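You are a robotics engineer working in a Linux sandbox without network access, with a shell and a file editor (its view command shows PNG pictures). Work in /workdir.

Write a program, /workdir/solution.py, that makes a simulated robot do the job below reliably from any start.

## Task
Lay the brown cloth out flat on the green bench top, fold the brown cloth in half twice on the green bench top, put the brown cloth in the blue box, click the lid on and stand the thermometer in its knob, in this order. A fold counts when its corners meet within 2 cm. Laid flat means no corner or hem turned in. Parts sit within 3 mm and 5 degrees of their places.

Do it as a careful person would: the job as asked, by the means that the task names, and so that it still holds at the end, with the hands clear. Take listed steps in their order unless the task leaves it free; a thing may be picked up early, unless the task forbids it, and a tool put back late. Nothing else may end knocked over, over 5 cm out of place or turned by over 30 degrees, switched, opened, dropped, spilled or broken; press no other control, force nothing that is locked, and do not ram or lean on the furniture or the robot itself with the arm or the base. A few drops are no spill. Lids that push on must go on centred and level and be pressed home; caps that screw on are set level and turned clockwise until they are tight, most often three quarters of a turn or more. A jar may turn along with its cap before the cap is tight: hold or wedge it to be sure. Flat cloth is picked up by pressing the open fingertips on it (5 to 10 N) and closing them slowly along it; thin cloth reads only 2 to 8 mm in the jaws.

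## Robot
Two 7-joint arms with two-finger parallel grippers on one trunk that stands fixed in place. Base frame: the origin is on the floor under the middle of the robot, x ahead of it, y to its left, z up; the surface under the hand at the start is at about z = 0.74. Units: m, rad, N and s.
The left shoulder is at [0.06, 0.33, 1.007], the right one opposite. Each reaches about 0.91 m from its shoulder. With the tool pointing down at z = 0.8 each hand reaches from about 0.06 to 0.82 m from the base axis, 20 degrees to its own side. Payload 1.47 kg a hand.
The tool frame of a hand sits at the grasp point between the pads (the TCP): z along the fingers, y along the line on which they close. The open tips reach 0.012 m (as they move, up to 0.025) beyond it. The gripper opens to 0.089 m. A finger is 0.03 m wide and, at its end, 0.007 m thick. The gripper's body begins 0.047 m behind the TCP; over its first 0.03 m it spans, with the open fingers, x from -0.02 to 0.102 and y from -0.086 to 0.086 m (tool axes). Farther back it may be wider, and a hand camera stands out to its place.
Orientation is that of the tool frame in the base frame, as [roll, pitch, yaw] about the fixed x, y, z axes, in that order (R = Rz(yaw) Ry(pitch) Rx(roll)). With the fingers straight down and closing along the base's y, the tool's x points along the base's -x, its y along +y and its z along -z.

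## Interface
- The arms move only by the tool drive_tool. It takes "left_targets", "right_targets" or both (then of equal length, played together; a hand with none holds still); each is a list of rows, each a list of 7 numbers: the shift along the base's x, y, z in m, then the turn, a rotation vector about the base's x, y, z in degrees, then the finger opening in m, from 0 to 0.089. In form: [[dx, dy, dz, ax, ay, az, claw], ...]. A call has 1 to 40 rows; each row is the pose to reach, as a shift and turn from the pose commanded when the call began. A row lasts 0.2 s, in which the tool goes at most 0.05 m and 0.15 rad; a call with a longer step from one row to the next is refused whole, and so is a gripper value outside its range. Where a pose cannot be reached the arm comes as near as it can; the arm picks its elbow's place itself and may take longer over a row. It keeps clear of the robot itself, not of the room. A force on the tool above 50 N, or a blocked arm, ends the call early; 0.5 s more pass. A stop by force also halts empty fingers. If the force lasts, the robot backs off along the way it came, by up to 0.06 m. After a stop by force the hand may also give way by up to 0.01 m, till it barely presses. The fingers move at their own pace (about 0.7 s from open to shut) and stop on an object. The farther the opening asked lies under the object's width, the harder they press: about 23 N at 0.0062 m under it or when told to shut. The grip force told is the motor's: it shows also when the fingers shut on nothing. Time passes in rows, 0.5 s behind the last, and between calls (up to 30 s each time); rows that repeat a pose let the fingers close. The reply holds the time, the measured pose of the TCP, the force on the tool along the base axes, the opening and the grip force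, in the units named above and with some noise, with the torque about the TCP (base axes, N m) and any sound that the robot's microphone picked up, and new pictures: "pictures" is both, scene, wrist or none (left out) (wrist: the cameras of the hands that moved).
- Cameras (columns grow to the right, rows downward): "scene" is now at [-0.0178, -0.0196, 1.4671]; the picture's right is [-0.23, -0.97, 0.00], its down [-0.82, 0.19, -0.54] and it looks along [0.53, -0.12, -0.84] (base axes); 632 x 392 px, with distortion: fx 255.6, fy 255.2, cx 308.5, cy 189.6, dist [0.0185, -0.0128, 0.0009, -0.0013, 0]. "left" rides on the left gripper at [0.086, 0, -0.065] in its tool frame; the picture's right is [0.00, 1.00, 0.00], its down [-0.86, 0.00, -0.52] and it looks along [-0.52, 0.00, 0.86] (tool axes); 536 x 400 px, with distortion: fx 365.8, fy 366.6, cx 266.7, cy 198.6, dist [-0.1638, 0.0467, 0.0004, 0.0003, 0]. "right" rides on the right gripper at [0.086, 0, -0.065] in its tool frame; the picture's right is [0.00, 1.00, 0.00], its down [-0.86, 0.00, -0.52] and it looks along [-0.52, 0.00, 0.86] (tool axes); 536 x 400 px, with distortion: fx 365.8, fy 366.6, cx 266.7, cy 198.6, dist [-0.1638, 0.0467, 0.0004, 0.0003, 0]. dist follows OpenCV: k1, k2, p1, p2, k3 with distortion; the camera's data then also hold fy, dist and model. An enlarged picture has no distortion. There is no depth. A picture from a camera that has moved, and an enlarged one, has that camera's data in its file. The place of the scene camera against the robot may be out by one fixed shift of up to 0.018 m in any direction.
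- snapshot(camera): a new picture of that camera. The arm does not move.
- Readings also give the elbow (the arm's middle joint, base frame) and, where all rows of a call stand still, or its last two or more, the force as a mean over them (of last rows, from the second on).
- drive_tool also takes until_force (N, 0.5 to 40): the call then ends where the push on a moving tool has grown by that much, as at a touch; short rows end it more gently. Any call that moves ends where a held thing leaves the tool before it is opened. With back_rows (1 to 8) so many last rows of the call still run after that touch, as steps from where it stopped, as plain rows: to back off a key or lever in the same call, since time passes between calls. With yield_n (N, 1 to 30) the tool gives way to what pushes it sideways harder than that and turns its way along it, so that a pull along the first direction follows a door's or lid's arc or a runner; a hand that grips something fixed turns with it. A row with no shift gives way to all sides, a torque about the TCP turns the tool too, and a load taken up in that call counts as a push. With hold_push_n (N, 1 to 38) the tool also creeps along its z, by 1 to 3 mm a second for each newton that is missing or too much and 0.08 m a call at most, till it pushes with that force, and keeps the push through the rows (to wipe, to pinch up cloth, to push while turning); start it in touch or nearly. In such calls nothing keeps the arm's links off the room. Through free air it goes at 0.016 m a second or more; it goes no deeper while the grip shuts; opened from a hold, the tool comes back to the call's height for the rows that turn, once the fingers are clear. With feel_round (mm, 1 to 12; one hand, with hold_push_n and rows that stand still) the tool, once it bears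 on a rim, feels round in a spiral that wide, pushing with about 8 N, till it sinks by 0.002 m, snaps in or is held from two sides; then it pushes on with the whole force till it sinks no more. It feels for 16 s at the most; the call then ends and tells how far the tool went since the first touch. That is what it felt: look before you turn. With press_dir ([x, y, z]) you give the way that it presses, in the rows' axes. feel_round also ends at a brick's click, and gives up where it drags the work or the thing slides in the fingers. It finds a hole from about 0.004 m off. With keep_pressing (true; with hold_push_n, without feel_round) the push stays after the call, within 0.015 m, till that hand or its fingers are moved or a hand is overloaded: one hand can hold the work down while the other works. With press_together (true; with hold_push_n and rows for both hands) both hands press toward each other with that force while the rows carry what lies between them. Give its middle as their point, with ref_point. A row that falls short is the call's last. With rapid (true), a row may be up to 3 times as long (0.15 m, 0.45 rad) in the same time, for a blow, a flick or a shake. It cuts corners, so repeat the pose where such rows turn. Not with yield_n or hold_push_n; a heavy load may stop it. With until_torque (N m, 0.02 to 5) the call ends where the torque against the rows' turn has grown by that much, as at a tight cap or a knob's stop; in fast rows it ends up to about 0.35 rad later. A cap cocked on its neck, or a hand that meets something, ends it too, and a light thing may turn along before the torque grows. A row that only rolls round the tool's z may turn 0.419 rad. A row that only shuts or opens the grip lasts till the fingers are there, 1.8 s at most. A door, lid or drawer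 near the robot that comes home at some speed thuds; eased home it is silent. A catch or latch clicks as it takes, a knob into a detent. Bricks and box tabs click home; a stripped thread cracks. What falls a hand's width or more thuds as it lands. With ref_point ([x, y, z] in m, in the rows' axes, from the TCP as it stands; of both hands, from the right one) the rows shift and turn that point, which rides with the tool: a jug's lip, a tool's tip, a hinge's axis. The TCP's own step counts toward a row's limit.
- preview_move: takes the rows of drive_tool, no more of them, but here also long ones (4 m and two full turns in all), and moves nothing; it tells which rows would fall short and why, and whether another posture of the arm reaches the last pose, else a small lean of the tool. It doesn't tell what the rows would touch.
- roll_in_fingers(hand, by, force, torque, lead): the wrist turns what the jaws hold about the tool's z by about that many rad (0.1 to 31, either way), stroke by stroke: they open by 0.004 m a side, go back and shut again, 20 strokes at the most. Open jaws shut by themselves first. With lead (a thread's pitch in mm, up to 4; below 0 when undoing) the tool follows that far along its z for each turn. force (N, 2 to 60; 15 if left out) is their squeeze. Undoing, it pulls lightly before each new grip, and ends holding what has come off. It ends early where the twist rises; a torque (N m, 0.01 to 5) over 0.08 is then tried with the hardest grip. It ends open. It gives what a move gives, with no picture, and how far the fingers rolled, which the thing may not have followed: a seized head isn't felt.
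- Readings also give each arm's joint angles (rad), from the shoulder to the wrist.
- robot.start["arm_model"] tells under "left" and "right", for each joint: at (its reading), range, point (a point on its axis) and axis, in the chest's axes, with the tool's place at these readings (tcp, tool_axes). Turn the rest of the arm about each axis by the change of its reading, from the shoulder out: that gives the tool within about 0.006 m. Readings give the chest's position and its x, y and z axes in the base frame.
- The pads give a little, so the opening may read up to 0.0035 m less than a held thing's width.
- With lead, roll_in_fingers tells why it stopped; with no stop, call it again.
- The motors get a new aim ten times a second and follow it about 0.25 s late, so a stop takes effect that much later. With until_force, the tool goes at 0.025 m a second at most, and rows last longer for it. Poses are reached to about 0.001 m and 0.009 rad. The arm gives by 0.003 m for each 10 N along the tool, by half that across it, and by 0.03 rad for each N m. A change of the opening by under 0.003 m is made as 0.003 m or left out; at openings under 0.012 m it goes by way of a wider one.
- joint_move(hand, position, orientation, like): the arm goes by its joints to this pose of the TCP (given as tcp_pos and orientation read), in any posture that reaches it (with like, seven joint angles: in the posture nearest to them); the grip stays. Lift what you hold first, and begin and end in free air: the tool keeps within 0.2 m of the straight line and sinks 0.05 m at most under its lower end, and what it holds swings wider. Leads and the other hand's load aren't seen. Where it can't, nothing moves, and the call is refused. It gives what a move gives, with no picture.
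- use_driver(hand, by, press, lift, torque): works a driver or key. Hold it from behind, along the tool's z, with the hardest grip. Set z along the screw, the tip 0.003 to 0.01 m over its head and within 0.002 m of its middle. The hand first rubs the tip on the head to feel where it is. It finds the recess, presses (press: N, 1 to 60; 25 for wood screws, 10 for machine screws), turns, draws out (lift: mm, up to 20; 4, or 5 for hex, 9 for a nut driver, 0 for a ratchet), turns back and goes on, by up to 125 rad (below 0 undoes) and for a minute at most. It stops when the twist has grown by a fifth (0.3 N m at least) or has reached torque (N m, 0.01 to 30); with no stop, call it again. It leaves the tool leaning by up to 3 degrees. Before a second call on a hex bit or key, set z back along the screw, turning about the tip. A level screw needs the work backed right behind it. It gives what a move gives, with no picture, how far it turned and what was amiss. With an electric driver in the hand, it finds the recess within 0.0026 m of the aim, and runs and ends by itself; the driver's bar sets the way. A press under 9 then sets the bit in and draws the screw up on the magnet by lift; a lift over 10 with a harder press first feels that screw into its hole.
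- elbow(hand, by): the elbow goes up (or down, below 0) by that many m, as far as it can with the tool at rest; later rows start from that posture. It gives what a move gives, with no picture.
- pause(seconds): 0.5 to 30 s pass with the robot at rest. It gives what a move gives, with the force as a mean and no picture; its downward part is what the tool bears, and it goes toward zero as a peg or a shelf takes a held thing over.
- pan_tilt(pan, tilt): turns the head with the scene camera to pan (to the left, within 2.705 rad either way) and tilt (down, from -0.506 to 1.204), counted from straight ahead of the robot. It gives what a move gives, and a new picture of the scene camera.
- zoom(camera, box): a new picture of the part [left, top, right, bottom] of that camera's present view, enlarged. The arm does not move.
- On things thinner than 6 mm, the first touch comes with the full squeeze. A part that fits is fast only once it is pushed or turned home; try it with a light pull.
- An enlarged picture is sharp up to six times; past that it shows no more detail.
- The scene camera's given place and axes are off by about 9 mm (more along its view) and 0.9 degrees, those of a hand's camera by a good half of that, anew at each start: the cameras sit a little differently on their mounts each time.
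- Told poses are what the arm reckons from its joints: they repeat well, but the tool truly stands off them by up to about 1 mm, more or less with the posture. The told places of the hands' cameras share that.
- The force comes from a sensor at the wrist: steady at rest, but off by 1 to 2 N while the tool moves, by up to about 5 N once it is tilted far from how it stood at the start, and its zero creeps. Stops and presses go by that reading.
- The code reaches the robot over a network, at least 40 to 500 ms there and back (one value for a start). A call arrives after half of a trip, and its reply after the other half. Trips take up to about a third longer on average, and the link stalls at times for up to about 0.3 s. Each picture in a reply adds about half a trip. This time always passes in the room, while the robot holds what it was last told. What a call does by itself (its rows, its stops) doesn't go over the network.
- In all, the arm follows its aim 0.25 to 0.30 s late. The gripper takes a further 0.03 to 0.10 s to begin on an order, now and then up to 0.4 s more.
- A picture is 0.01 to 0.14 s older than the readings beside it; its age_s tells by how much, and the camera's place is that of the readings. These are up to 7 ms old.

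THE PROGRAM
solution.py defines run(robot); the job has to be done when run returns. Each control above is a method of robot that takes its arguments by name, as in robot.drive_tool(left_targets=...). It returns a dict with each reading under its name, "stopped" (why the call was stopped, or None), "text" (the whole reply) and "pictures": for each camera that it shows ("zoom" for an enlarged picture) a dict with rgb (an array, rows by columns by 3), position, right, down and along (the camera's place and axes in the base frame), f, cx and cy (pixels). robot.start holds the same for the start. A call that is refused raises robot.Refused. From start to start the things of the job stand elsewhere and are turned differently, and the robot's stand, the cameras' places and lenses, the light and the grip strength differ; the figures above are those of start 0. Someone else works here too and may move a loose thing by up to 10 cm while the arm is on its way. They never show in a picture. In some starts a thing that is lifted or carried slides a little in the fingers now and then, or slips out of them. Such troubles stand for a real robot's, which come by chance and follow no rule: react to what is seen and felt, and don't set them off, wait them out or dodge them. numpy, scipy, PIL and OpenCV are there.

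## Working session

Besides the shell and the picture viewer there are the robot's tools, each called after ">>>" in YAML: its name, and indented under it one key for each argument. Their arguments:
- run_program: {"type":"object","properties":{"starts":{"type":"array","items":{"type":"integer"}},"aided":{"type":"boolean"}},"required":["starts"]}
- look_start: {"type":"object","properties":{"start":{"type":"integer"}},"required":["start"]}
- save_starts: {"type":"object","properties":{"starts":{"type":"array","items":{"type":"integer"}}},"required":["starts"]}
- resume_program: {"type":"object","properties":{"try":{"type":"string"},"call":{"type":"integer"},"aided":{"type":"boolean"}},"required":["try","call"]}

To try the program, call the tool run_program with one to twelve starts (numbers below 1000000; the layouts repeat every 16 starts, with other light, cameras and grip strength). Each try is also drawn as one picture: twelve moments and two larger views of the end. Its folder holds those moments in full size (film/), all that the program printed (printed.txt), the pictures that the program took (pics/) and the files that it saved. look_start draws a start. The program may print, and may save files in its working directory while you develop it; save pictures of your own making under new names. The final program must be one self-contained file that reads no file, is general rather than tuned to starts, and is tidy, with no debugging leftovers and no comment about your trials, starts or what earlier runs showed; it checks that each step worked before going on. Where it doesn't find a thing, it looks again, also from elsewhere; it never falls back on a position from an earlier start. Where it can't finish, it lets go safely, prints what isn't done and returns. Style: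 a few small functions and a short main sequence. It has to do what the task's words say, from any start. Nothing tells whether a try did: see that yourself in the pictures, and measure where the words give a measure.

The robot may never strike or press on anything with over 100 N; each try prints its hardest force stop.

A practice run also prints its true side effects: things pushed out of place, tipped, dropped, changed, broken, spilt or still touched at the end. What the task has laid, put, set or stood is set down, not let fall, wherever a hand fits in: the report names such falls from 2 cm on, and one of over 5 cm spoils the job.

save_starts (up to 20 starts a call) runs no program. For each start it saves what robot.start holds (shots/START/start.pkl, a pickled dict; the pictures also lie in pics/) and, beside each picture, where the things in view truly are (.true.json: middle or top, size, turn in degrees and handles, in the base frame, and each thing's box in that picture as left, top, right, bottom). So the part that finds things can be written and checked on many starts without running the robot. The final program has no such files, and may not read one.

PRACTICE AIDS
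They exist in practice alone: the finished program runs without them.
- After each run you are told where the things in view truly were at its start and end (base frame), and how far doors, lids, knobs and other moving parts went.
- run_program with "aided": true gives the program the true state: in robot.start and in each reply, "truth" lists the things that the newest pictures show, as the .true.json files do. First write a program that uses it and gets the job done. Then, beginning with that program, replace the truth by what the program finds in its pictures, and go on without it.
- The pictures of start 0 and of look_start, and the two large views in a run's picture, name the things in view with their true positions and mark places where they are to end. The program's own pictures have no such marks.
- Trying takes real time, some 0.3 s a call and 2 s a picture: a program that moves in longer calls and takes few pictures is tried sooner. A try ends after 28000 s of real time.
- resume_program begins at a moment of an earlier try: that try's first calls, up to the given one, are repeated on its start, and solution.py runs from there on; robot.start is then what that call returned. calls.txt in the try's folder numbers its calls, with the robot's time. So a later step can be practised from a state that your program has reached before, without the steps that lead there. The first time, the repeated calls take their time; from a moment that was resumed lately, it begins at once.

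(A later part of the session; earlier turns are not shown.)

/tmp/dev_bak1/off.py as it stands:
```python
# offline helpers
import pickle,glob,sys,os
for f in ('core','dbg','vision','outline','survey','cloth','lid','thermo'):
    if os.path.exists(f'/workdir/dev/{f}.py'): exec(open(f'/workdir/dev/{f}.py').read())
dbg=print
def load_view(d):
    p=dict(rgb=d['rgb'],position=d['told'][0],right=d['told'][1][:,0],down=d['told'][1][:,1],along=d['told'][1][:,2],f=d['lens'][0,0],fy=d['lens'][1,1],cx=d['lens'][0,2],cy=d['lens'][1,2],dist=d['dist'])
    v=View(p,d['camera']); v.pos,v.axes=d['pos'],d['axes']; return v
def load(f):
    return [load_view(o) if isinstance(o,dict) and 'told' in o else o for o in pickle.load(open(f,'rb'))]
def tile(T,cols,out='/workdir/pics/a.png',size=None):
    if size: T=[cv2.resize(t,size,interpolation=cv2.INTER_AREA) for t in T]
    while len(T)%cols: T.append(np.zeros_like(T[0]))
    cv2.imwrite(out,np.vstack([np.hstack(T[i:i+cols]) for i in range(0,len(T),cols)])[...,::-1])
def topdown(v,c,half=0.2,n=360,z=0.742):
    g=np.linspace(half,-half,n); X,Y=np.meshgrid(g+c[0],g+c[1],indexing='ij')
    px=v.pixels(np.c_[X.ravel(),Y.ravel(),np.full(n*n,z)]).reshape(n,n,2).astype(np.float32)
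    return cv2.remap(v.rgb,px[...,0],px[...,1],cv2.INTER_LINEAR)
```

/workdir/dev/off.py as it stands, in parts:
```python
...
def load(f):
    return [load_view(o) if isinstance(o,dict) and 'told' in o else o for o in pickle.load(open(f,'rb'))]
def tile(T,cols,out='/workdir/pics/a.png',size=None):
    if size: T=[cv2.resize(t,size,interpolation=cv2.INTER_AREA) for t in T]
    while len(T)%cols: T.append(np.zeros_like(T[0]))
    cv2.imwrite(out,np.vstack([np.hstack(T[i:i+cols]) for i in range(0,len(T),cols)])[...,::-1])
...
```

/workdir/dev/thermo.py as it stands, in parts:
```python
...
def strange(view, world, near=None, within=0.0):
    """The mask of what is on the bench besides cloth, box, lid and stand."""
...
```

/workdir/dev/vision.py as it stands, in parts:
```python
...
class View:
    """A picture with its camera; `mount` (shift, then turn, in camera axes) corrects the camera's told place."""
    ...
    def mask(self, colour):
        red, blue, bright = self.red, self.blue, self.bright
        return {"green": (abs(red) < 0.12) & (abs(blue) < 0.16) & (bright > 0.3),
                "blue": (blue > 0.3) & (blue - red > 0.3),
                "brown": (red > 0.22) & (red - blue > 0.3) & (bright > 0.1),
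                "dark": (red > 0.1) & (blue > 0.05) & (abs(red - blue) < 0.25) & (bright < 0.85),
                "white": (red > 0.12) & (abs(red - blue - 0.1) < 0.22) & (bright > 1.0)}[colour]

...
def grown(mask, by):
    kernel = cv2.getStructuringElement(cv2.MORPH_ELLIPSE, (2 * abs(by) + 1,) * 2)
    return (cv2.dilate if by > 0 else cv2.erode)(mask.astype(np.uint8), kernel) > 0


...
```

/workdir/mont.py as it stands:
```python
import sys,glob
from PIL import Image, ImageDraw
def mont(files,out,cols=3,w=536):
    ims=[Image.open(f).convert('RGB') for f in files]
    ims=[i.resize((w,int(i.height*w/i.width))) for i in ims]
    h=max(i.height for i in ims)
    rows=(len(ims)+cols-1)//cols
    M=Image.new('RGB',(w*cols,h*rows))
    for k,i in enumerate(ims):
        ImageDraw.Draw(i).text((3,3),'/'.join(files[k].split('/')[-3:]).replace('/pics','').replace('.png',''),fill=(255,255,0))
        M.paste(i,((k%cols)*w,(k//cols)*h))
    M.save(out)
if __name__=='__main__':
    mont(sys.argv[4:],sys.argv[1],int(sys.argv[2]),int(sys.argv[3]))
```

```bash
cd /workdir && cat dev/vision.py dev/survey.py dev/lid.py; ls runs/037_start2/pics | grep png | tr '\n' ' '; python3 mont.py pics/a.png 3 536 $(ls runs/037_start2/pics/*left.png | sed -n '4,6p')
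```

```text
# ------------------------------------------------------------------ pictures

class View:
    """A picture with its camera; `mount` (shift, then turn, in camera axes) corrects the camera's told place."""

    def __init__(self, picture, camera, mount=np.zeros(6)):
        self.camera, self.rgb = camera, np.asarray(picture["rgb"])
        self.told = np.array(picture["position"], float), Rot.from_matrix(
            np.column_stack([picture[k] for k in ("right", "down", "along")])).as_matrix()
        f = picture["f"]
        self.lens = np.array([[f, 0, picture["cx"]], [0, picture.get("fy", f), picture["cy"]], [0, 0, 1.0]])
        self.dist = np.array(picture.get("dist", np.zeros(5)), float)
        self.correct(mount)
        smooth = cv2.GaussianBlur(self.rgb.astype(np.float32), (0, 0), 0.9) + 4
        red, blue = np.log(smooth[..., 0] / smooth[..., 1]), np.log(smooth[..., 2] / smooth[..., 1])
        greenish = (red < -0.1) & (blue < 0.02) & (red + blue < -0.25) & (smooth[..., 1] > 40)
        bench = np.median(smooth[greenish], axis=0) if greenish.mean() > 0.01 else np.array([105, 137, 118.0])
        self.red, self.blue = red - np.log(bench[0] / bench[1]), blue - np.log(bench[2] / bench[1])
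        self.bright = smooth[..., 1] / bench[1]

    def correct(self, mount):
        pos, axes = self.told
        self.pos, self.axes = pos + axes @ mount[:3], axes @ Rot.from_rotvec(mount[3:]).as_matrix()

    def mask(self, colour):
        red, blue, bright = self.red, self.blue, self.bright
        return {"green": (abs(red) < 0.12) & (abs(blue) < 0.16) & (bright > 0.3),
                "blue": (blue > 0.3) & (blue - red > 0.3),
                "brown": (red > 0.22) & (red - blue > 0.3) & (bright > 0.1),
                "dark": (red > 0.1) & (blue > 0.05) & (abs(red - blue) < 0.25) & (bright < 0.85),
                "white": (red > 0.12) & (abs(red - blue - 0.1) < 0.22) & (bright > 1.0)}[colour]

    def flat(self, pixels):
        """Pixels as points of the undistorted picture plane at distance 1."""
        pixels = np.asarray(pixels, float).reshape(-1, 1, 2)
        return cv2.undistortPointsIter(pixels, self.lens, self.dist, None, None, (3, 20, 1e-8)).reshape(-1, 2)

    def project(self, points):
        local = (np.atleast_2d(points) - self.pos) @ self.axes
        return local[:, :2] / local[:, 2:]

    def pixels(self, points):
        rays = np.column_stack([self.project(points), np.ones(len(np.atleast_2d(points)))])
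        return cv2.projectPoints(rays, np.zeros(3), np.zeros(3), self.lens, self.dist)[0].reshape(-1, 2)

    def on_plane(self, pixels, z):
        """Where the rays through these pixels meet the level plane at height z, as x and y."""
        flat = self.flat(pixels)
        rays = np.column_stack([flat, np.ones(len(flat))]) @ self.axes.T
        return (self.pos + rays * ((z - self.pos[2]) / np.minimum(rays[:, 2:], -1e-3)))[:, :2]

    def region(self, points):
        """The mask of the pixels that the hull of these points covers."""
        mask = np.zeros(self.rgb.shape[:2], np.uint8)
        cv2.fillConvexPoly(mask, cv2.convexHull(np.clip(self.pixels(points), -5e3, 5e3).astype(np.int32)), 1)
        return mask > 0


def grown(mask, by):
    kernel = cv2.getStructuringElement(cv2.MORPH_ELLIPSE, (2 * abs(by) + 1,) * 2)
    return (cv2.dilate if by > 0 else cv2.erode)(mask.astype(np.uint8), kernel) > 0


def blobs(mask, least=20):
    """The outer contours of a mask, the largest first."""
    found = cv2.findContours(mask.astype(np.uint8), cv2.RETR_EXTERNAL, cv2.CHAIN_APPROX_NONE)[0]
    return [c[:, 0] for c in sorted(found, key=cv2.contourArea, reverse=True) if cv2.contourArea(c) >= least]


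def sharpen(view, contour, weights):
    """Moves contour points along their normals to where the weighted colour falls off outward."""
    tangent = (np.roll(contour, -4, 0) - np.roll(contour, 4, 0)).astype(float)
    outward = tangent[:, ::-1] * [1, -1] / np.maximum(np.linalg.norm(tangent, axis=1, keepdims=True), 1e-6)
    outward *= np.sign(cv2.contourArea(contour, oriented=True))
    steps = np.arange(-3, 3.6, 0.5)
    where = (contour[:, None] + outward[:, None] * steps[:, None]).astype(np.float32)
    channel = cv2.GaussianBlur(view.rgb.astype(np.float32) @ np.float32(weights), (0, 0), 0.7)
    fall = np.maximum(-np.diff(cv2.remap(channel, where[..., 0], where[..., 1], cv2.INTER_LINEAR)), 0) ** 3 + 1e-6
    return contour + outward * (fall @ (steps[1:] - 0.25) / fall.sum(1))[:, None]


def largest(mask, least, name):
    """The contour of the mask's largest blob, small gaps closed."""
    found = blobs(grown(grown(mask, 2), -2), least)
    if not found:
        raise Failed("the %s is not where it was looked for" % name)
    return found[0]


def edge_points(view, contour, weights, beside=None):
    """The contour's sub-pixel points in the picture plane, where it lies next to the colour `beside`."""
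    rows, columns = view.rgb.shape[:2]
    keep = (contour.min(1) > 4) & (contour[:, 0] < columns - 5) & (contour[:, 1] < rows - 5)
    if beside:
        keep &= grown(grown(view.mask(beside), -2), 7)[contour[:, 1], contour[:, 0]]
    if keep.sum() < 30:
        raise Failed("too little of an outline shows")
    return view.flat(sharpen(view, contour, weights)[keep][::3])


def slab(place, size, *heights):
    """The corners of a rectangle or square at place (x, y, yaw in degrees), at each of these heights."""
    half = np.array([direction(place[2]), direction(place[2] + 90)]) * np.reshape(size, (-1, 1)) / 2
    return np.array([at(place[:2] + np.dot(signs, half), z) for z in heights
                     for signs in ((1, 1), (-1, 1), (-1, -1), (1, -1))])


def rings(centre, profile, frame=Rot.identity()):
    """Points round a turned shape, given as (height along the frame's z, radius) pairs."""
    circle = direction(np.arange(0, 360, 10)).T
    return centre + frame.apply(np.vstack([np.column_stack([r * circle, np.full(36, z)]) for z, r in profile]))


def outside(view, points, solid):
    """How far, in pixels, picture-plane points lie outside the silhouette of a convex solid."""
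    shown = view.project(solid)
    hull = shown[cv2.convexHull(shown.astype(np.float32), returnPoints=False)[:, 0]]
    normals = (np.roll(hull, -1, 0) - hull)[:, ::-1] * [1, -1]
    normals /= np.maximum(np.linalg.norm(normals, axis=1, keepdims=True), 1e-12)
    return (points @ normals.T - (hull * normals).sum(1)).max(1) * view.lens[0, 0]



def robust_fit(residuals, start, scale, noise=0.5):
    """The values that bring most residuals near zero, and the mean misfit that is left."""
    for loss, width in (("soft_l1", 5.0), ("cauchy", noise)):
        start = least_squares(residuals, start, loss=loss, f_scale=width, x_scale=scale, max_nfev=40).x
    return start, np.minimum(np.abs(residuals(start)), 4).mean()


def fit_shape(shape, sightings, guess, turns=(0,), noise=0.5):
    """The x, y and yaw for which the silhouette of shape(place) fits these (view, edge points), and the misfit."""
    residuals = lambda place: np.concatenate([outside(view, points, shape(place)) for view, points in sightings])
    fits = [robust_fit(residuals, np.r_[guess[:2], turn], [0.01, 0.01, 5], noise) for turn in turns]
    return min(fits, key=lambda fit: fit[1])


def gap(a, b):
    """The distance between two convex outlines, seen from above; below zero where they overlap."""
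    ways = direction(np.arange(0, 360, 5))
    return ((np.atleast_2d(a)[:, :2] @ ways).min(0) - (np.atleast_2d(b)[:, :2] @ ways).max(0)).max()

# ------------------------------------------------------------------ finding the things

BOX_RIM, BOX_FILL = 0.102, 0.058
LID_PLUG, LID_PLATE, LID_HEIGHT = 0.008, 0.012, 0.04
SOLIDS = {"box": (0.222, 0, BOX_RIM), "lid": (0.23, LID_PLUG, LID_PLATE), "stand": ((0.09, 0.07), 0, 0.008)}
COLOURS = {"box": ("blue", (0, -1, 1)), "lid": ("white", (1, 0, 0)), "stand": ("dark", (0, -1, 0))}


def solid(name, place, margin=0.0, foot=BENCH):
    size, low, high = SOLIDS[name]
    return slab(place, np.add(size, 2 * margin), foot + low, foot + high)


def edges_of(view, name, place, margin):
    colour, weights = COLOURS[name]
    contour = largest(view.mask(colour) & view.region(solid(name, place, margin)), 100, name)
    return edge_points(view, contour, weights, "green")


def fit_place(name, sightings, guess):
    place, misfit = fit_shape(lambda p: solid(name, p), sightings, guess, (0, 45, 90, 135) if name == "stand" else (0, 45))
    dbg("   FIT", name, place, "%.2f" % misfit, dbg_true(name))  #DBG
    if misfit > 3.0:
        raise Failed("the %s does not look as it should" % name)
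    return place


def bench_outline(view):
    outline = view.on_plane(largest(grown(view.mask("green"), -1), 2000, "bench"), BENCH)
    return cv2.boxPoints(cv2.minAreaRect(np.float32(outline))).astype(float)


def bench_mask(view, world, near=None, within=0.0):
    """The pixels that show the bench top short of its edges, if asked only near a point."""
    step, (rows, columns) = 4, view.rgb.shape[:2]
    grid = np.mgrid[:rows:step, :columns:step]
    points = view.on_plane(grid[::-1].reshape(2, -1).T + step / 2, BENCH)
    keep = inset(world, points) > 0.012
    if near is not None:
        keep &= np.linalg.norm(points - near[:2], axis=1) < within
    return np.kron(keep.reshape(grid.shape[1:]), np.ones((step, step), bool))[:rows, :columns]


def inset(world, points):
    """How far these points lie inside the bench's edges."""
    offsets = np.atleast_2d(points)[:, :2] - world.bench.mean(0)
    sides = world.bench[1] - world.bench[0], world.bench[2] - world.bench[1]
    return np.min([np.linalg.norm(side) / 2 - np.abs(offsets @ unit(side)) for side in sides], axis=0)


def spot(view, world, name):
    """The rough middle of the box (large and blue), the lid (a small blue thing on white) or the stand (dark)."""
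    mask = view.mask("dark" if name == "stand" else "blue") & bench_mask(view, world)
    if name == "stand":
        mask = grown(mask & ~view.region(solid("box", world.box, 0.02)), -2)
    for contour in blobs(grown(mask, 1), 15):
        z = BENCH + {"box": 0.06, "lid": 0.026, "stand": 0.008}[name]
        middle, radius = cv2.minEnclosingCircle(np.float32(view.on_plane(contour, z)))
        white = view.mask("white")[view.region(slab(np.r_[middle, 0], 0.15, BENCH))].mean()
        if {"box": radius > 0.1, "lid": radius < 0.05 and white > 0.45, "stand": 0.03 < radius < 0.085}[name]:
            return np.r_[middle, 0]
    raise Failed("the %s is not in view" % name)


def search(rig, find):
    """Gives find(scene picture); where that fails, takes the hands out of the way and turns the head to look again."""
    for pan, tilt in ((None, None), (0.0, 0.95), (0.45, 0.95), (-0.45, 0.95), (0.0, 0.7)):
        if pan is not None:
            rig.park()
            rig.call("pan_tilt", pan=pan, tilt=tilt)
        try:
            return find(rig.look("scene"))
        except Failed as trouble:
            missing = trouble
    raise missing


def locate(rig, world, name):
    """Finds the box, the lid or the stand in an enlarged scene picture, notes its place and gives the sighting."""
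    def find(scene):
        guess = spot(scene, world, name)
        view = rig.zoom(scene, solid(name, guess, 0.07))
        sighting = view, edges_of(view, name, guess, 0.08 if name != "stand" else 0.03)
        setattr(world, name, fit_place(name, [sighting], guess))
        return sighting

    return search(rig, find)


def stretch_of(hand, point):
    return np.linalg.norm(point[:2] - SHOULDER[hand])


def reach_lean(hand, point):
    """How far the fingers must point away from the shoulder to reach a point."""
    upright = 0.69 - 2.0 * max(point[2] - 0.9, 0) ** 2
    return unit(point[:2] - SHOULDER[hand]) * np.clip((stretch_of(hand, point) - upright) / 0.0038, 0, 45)


def eye_pose(hand, target, distance, yaw):
    """The pose whose camera sees the target from that distance, above the fingers in the picture."""
    pose = Pose([0, 0, 0], yaw, 0.7 * reach_lean(hand, at(target, target[2] + distance + 0.02)))
    return pose.placing([0.086 - distance * np.sin(0.4), 0, distance * np.cos(0.4) - 0.065], target)


def calibrate(rig, world, sightings):
    """Fits the three cameras' mounts together with the places of box and lid."""
    cameras, names = list(rig.mounts), ["box", "lid"]
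    spread = np.concatenate([[0.012] * 6 if c == "scene" else [0.004] * 3 + [0.006] * 3 for c in cameras])

    def misfits(x):
        for name, view, points in sightings:
            view.correct(x[:18].reshape(3, 6)[cameras.index(view.camera)])
            yield outside(view, points, solid(name, x[18:].reshape(2, 3)[names.index(name)]))

    x, _ = robust_fit(lambda x: np.concatenate([*misfits(x), x[:18] / spread]),
                      np.r_[np.zeros(18), world.box, world.lid], np.r_[spread, [0.005, 0.005, 1] * 2])
    dbg("calibrated", [np.median(np.abs(m)).round(2) for m in misfits(x)], x[18:])  #DBG
    if max(np.median(np.abs(m)) for m in misfits(x)) > 1.0:
        raise Failed("the pictures of box and lid do not agree")
    rig.mounts = dict(zip(cameras, x[:18].reshape(3, 6)))
    world.box, world.lid = x[18:].reshape(2, 3)


def survey(rig, world):
    """Finds bench, box, lid and stand, and calibrates the cameras on box and lid."""
    for hand in SIDE:
        rig.reset_posture(hand)
    world.bench = search(rig, bench_outline)
    watched = {"left": "lid", "right": "box"}
    sightings = [(name, *locate(rig, world, name)) for name in watched.values()]
    for yaw in (180, 90, 0):
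        rig.move({hand: eye_pose(hand, at(getattr(world, name), BENCH + SOLIDS[name][2]), 0.34, yaw * SIDE[hand])
                  for hand, name in watched.items()}, rest=2, pictures="wrist")
        for hand, name in watched.items():
            view = View(rig.last["pictures"][hand], hand)
            sightings.append((name, view, edges_of(view, name, getattr(world, name), 0.05)))
    calibrate(rig, world, sightings)
    rig.park()
    world.bench = search(rig, bench_outline)
    locate(rig, world, "stand")

# ------------------------------------------------------------------ taking and setting down rigid things

def look_from(rig, hand, pose):
    rig.go({hand: pose}, rest=2, pictures="wrist")
    return View(rig.last["pictures"][hand], hand, rig.mounts[hand])


def carried(pose, place, goal, turn=0.0):
    """The pose that brings a thing held at this place to the goal, turned about the vertical."""
    spin = Rot.from_euler("z", turn, degrees=True)
    return Pose(at(goal, 0) + spin.apply(pose.pos - at(place, 0)), pose.yaw + turn,
                spin.apply(at(pose.lean, 0))[:2], pose.grip)


def shut_on(rig, hand, pose, width):
    rig.go({hand: pose.but(grip=0.0)}, rest=1)
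    if abs(rig.width(hand) + 0.001 - width) > 0.004:
        raise Failed("the %s hand did not get hold" % hand)
    return pose.but(grip=0.0)


def seize(rig, hand, grip, shift_seen, width):
    """Takes a last look from just above the grip, comes down by feel and shuts; gives the holding pose."""
    rig.go({hand: above(hand, grip)}, step=0.048)
    shift = shift_seen(look_from(rig, hand, grip.moved(0.05 * UP)))
    if np.linalg.norm(shift) > 0.007:
        raise Failed("the thing to be taken has moved")
    grip = grip.moved(at(shift, 0))
    rig.move({hand: [grip.moved(0.04 * UP), grip]}, step=0.01, until_force=5)
    short = rig.pose(hand).pos[2] - grip.pos[2]
    if short > 0.004:
        raise Failed("the fingers come down on something")
    return shut_on(rig, hand, grip.moved(max(short, 0) * UP), width)


def set_down(rig, hand, pose, opening):
    """Lowers what the hand holds till it touches, near this pose, and opens the fingers."""
    rig.go({hand: pose.moved(0.014 * UP)}, step=0.02)
    rig.move({hand: pose.moved(-0.006 * UP)}, step=0.002, until_force=2.5)
    rig.go({hand: rig.pose(hand).but(grip=opening)}, rest=1)


def withdraw(rig, hand):
    rig.go({hand: rig.pose(hand).moved(0.07 * UP)}, step=0.025)


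def push_down(rig, force, rows=8, **options):
    """Presses with the right hand where it stands; gives the height of its TCP afterwards."""
    rig.call("drive_tool", right_targets=[[0.0] * 7] * rows, hold_push_n=force, **options)
    return rig.pose("right").pos[2]


# ------------------------------------------------------------------ the lid

KNOB = 0.032
SEATED = BENCH + BOX_RIM - LID_PLUG      # the height of the lid's foot on the closed box


def see_knob(view, place, foot=BENCH):
    """Where the knob of a lid whose foot is at this height stands in a hand's picture."""
    knob = lambda p: rings(at(p, foot), [(LID_PLATE, KNOB / 2), (LID_HEIGHT - 0.0005, KNOB / 2)])
    near = view.region(slab(np.r_[place[:2], 0], 0.08, foot, foot + LID_HEIGHT))
    points = edge_points(view, largest(view.mask("blue") & near, 400, "knob"), (-1, 0, 0.3))
    found, misfit = fit_shape(knob, [(view, points)], place)
    dbg("   KNOB", found[:2], "%.2f" % misfit, dbg_true("lid"))  #DBG
    if misfit > 2.6:
        raise Failed("the knob does not look as it should")
    return found[:2]


def take_lid(rig, world, hand):
    """Grips the knob square to the lid's edges, leaning about the closing line if the reach calls for it."""
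    tips = at(world.lid, BENCH + LID_PLATE + 0.004)
    lean = 1.3 * np.linalg.norm(reach_lean(hand, tips))
    yaw = wrist_yaw(hand, heading(tips[:2] - SHOULDER[hand]) + 180) if lean else 110 * SIDE[hand]
    yaw += wrapped(world.lid[2] - yaw, 90)
    grip = leaning(tips + (0.012 + 0.015 * np.sin(np.radians(lean))) * UP, yaw, lean, 0.06, 0.01)
    return seize(rig, hand, grip, lambda view: see_knob(view, world.lid) - world.lid[:2], KNOB)


def shift_lid(rig, world, place):
    """Carries the lid low over the bench with the left hand and sets it down at a new place."""
    swept = np.vstack([solid("lid", p) for p in (world.lid, place)])
    lift = UP * (0.016 if all(gap(swept, o) > 0.02 for o in small_things(rig, world)) else 0.06)
    grip = take_lid(rig, world, "left")
    goal = carried(grip, world.lid, place, wrapped(place[2] - world.lid[2], 90))
    rig.go({"left": [grip.moved(lift), goal.moved(lift)]}, step=0.03)
    set_down(rig, "left", goal, 0.06)
    withdraw(rig, "left")
    rig.park("left")
    locate(rig, world, "lid")


def lid_askew(rig, world, foot):
    """By how many degrees the lid, held over the box, is turned against it in the scene camera."""
    view = rig.zoom(rig.look("scene"), solid("lid", world.box, 0.04, foot))
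    contour = largest(view.mask("white") & view.region(solid("lid", world.box, 0.03, foot)), 400, "lid")
    place, misfit = fit_shape(lambda p: solid("lid", p, 0, foot), [(view, edge_points(view, contour, (1, 0, 0), "green"))],
                              world.box, [world.box[2]])
    dbg("   ASKEW", place - world.box, "%.2f" % misfit, dbg_true("lid"), dbg_true("box")); dbg_save("askew", [view])  #DBG
    return wrapped(place[2] - world.box[2], 90) if misfit < 2.6 else 0.0


def click_home(rig, seat):
    """Lowers the lid on the box and presses it; feels round first if it stays on the rim. Tells whether it clicked."""
    heard = len(rig.sounds)
    rig.move({"right": seat.moved(-0.003 * UP)}, step=0.002, until_force=5)
    if push_down(rig, 10, 4) > seat.pos[2] + 0.006:
        push_down(rig, 12, 2, feel_round=6)
    for force in (28, 38):
        depth = seat.pos[2] - push_down(rig, force)
        dbg("   pressed", depth, dbg_true("lid"), dbg_true("box"), rig.sounds[heard:])  #DBG
        if any("snap" in sound or "click" in sound for sound in rig.sounds[heard:]):
            return True
    return False


def close_box(rig, world):
    """Brings the lid within the right hand's reach, sets it on the box and presses it home."""
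    locate(rig, world, "box")
    locate(rig, world, "lid")
    if stretch_of("right", world.lid) > 0.68:
        shift_lid(rig, world, np.r_[world.middle - [0, 0.03], world.box[2]])
    grip = take_lid(rig, world, "right")
    seat = carried(grip, grip.pos, world.box, wrapped(world.box[2] - world.lid[2], 90)).moved((SEATED - BENCH) * UP)
    over = seat.moved(0.025 * UP)
    rig.go({"right": [grip.but(pos=at(grip.pos, over.pos[2])), over]}, rest=1)
    for _ in range(2):
        askew = lid_askew(rig, world, SEATED + 0.025)
        seat.yaw -= askew * (abs(askew) > 0.7)
        rig.go({"right": seat.moved(0.02 * UP)})
        if click_home(rig, seat):
            rig.go({"right": rig.pose("right").but(grip=0.06)}, rest=1)
            withdraw(rig, "right")
            world.lid = world.box
            return
        rig.go({"right": seat.moved(0.025 * UP)}, step=0.01, rest=1)
    rig.go({"right": grip.but(pos=at(grip.pos, over.pos[2]))})
    set_down(rig, "right", grip, 0.06)
    raise Failed("the lid does not click on")
000_left.png 000_right.png 000_scene.png 004_scene.png 005_scene.png 006_zoom.png 007_scene.png 008_zoom.png 009_left.png 009_right.png 010_left.png 010_right.png 012_left.png 012_right.png 016_scene.png 017_scene.png 018_zoom.png 020_scene.png 021_zoom.png 022_scene.png 023_zoom.png 024_scene.png 025_scene.png 026_left.png 027_left.png 030_left.png 034_scene.png 035_zoom.png 036_scene.png 037_zoom.png 038_scene.png 039_scene.png 040_left.png 041_left.png 044_left.png 048_scene.png 049_zoom.png 050_scene.png 051_zoom.png 052_scene.png 053_scene.png 054_left.png 055_left.png 058_left.png 062_scene.png 063_zoom.png 064_scene.png 065_zoom.png 066_scene.png 067_scene.png 068_left.png 069_left.png 072_left.png 
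```

View /workdir/pics/a.png

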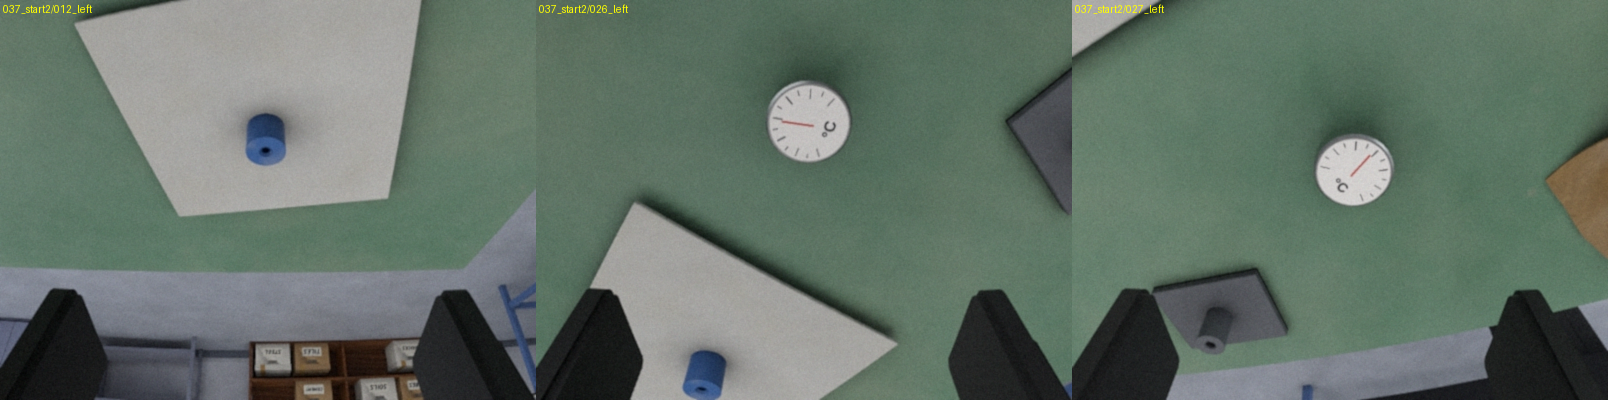

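```bash
cd /workdir && cat dev/off.py; cat > /tmp/th2.py <<'E'
exec(open('/workdir/dev/off.py').read())
import json,ast
from PIL import Image
run='037_start2'
S=ast.literal_eval([l[6:] for l in open(f'runs/{run}/log.txt') if l.startswith('STATE')][-1])
world=SimpleNamespace(**{k:np.array(v) for k,v in S['world'].items()})
T=[]
for n in ('030','044'):
    j=json.load(open(f'runs/{run}/pics/{n}_left.json')); j['rgb']=np.array(Image.open(f'runs/{run}/pics/{n}_left.png').convert('RGB'))
    v=View(j,'left',np.array(S['mounts']['left']))
    m=strange(v,world,np.array([0.5412,0.2399]),0.07); w=m&v.mask('white')
    T+=[v.rgb,np.dstack([m*255,w*255,v.mask('white')*255]).astype(np.uint8)]
    y,x=np.argwhere(grown(m,-8)).mean(0).astype(int); print(v.red[y,x-15],v.blue[y,x-15],v.bright[y,x-15])
tile(T,4)
E
python3 /tmp/th2.py
```

```text
# offline helpers
import pickle,glob,sys,os
for f in ('core','dbg','vision','outline','survey','cloth','lid','thermo','job'):
    if os.path.exists(f'/workdir/dev/{f}.py'): exec(open(f'/workdir/dev/{f}.py').read())
dbg=print
def load_view(d):
    p=dict(rgb=d['rgb'],position=d['told'][0],right=d['told'][1][:,0],down=d['told'][1][:,1],along=d['told'][1][:,2],f=d['lens'][0,0],fy=d['lens'][1,1],cx=d['lens'][0,2],cy=d['lens'][1,2],dist=d['dist'])
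    v=View(p,d['camera']); v.pos,v.axes=d['pos'],d['axes']; return v
def load(f):
    return [load_view(o) if isinstance(o,dict) and 'told' in o else o for o in pickle.load(open(f,'rb'))]
def tile(T,cols,out='/workdir/pics/a.png',size=None):
    if size: T=[cv2.resize(t,size,interpolation=cv2.INTER_AREA) for t in T]
    while len(T)%cols: T.append(np.zeros_like(T[0]))
    cv2.imwrite(out,np.vstack([np.hstack(T[i:i+cols]) for i in range(0,len(T),cols)])[...,::-1])
def topdown(v,c,half=0.2,n=360,z=0.742):
    g=np.linspace(half,-half,n); X,Y=np.meshgrid(g+c[0],g+c[1],indexing='ij')
    px=v.pixels(np.c_[X.ravel(),Y.ravel(),np.full(n*n,z)]).reshape(n,n,2).astype(np.float32)
    return cv2.remap(v.rgb,px[...,0],px[...,1],cv2.INTER_LINEAR)/tmp/th2.py:13: RuntimeWarning: Mean of empty slice.
  y,x=np.argwhere(grown(m,-8)).mean(0).astype(int); print(v.red[y,x-15],v.blue[y,x-15],v.bright[y,x-15])
numpy/_core/_methods.py:136: RuntimeWarning: invalid value encountered in divide
  ret = um.true_divide(
/tmp/th2.py:13: RuntimeWarning: invalid value encountered in cast
  y,x=np.argwhere(grown(m,-8)).mean(0).astype(int); print(v.red[y,x-15],v.blue[y,x-15],v.bright[y,x-15])
/tmp/th2.py:13: RuntimeWarning: overflow encountered in scalar subtract
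  y,x=np.argwhere(grown(m,-8)).mean(0).astype(int); print(v.red[y,x-15],v.blue[y,x-15],v.bright[y,x-15])
Traceback (most recent call last):
  File "/tmp/th2.py", line 13, in <module>
    y,x=np.argwhere(grown(m,-8)).mean(0).astype(int); print(v.red[y,x-15],v.blue[y,x-15],v.bright[y,x-15])
                                                            ~~~~~^^^^^^^^
IndexError: index -9223372036854775808 is out of bounds for axis 0 with size 400
```

View /workdir/pics/a.png

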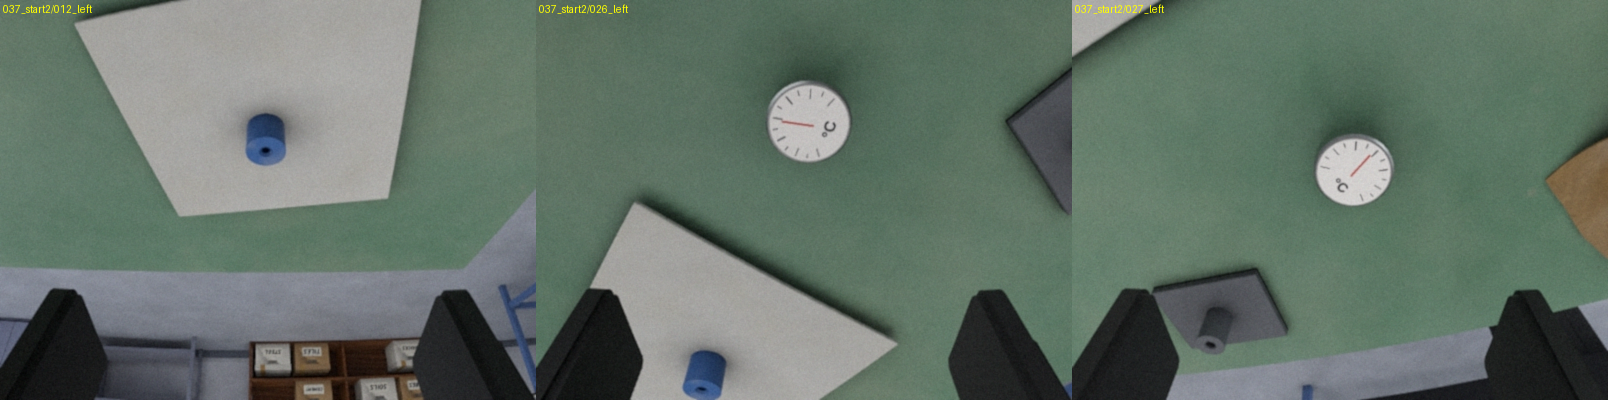

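```bash
cd /workdir && sed -i '/y,x=np.argwhere/d' /tmp/th2.py && sed -i 's/^tile(T,4)/    T+=[(np.dstack([v.region(solid("lid",world.lid,0.006)),bench_mask(v,world,np.array([0.5412,0.2399]),0.07),v.region(solid("stand",world.stand,0.004))])*255).astype(np.uint8)]\ntile(T,3)/' /tmp/th2.py && python3 /tmp/th2.py
```

```text
(no output)
```

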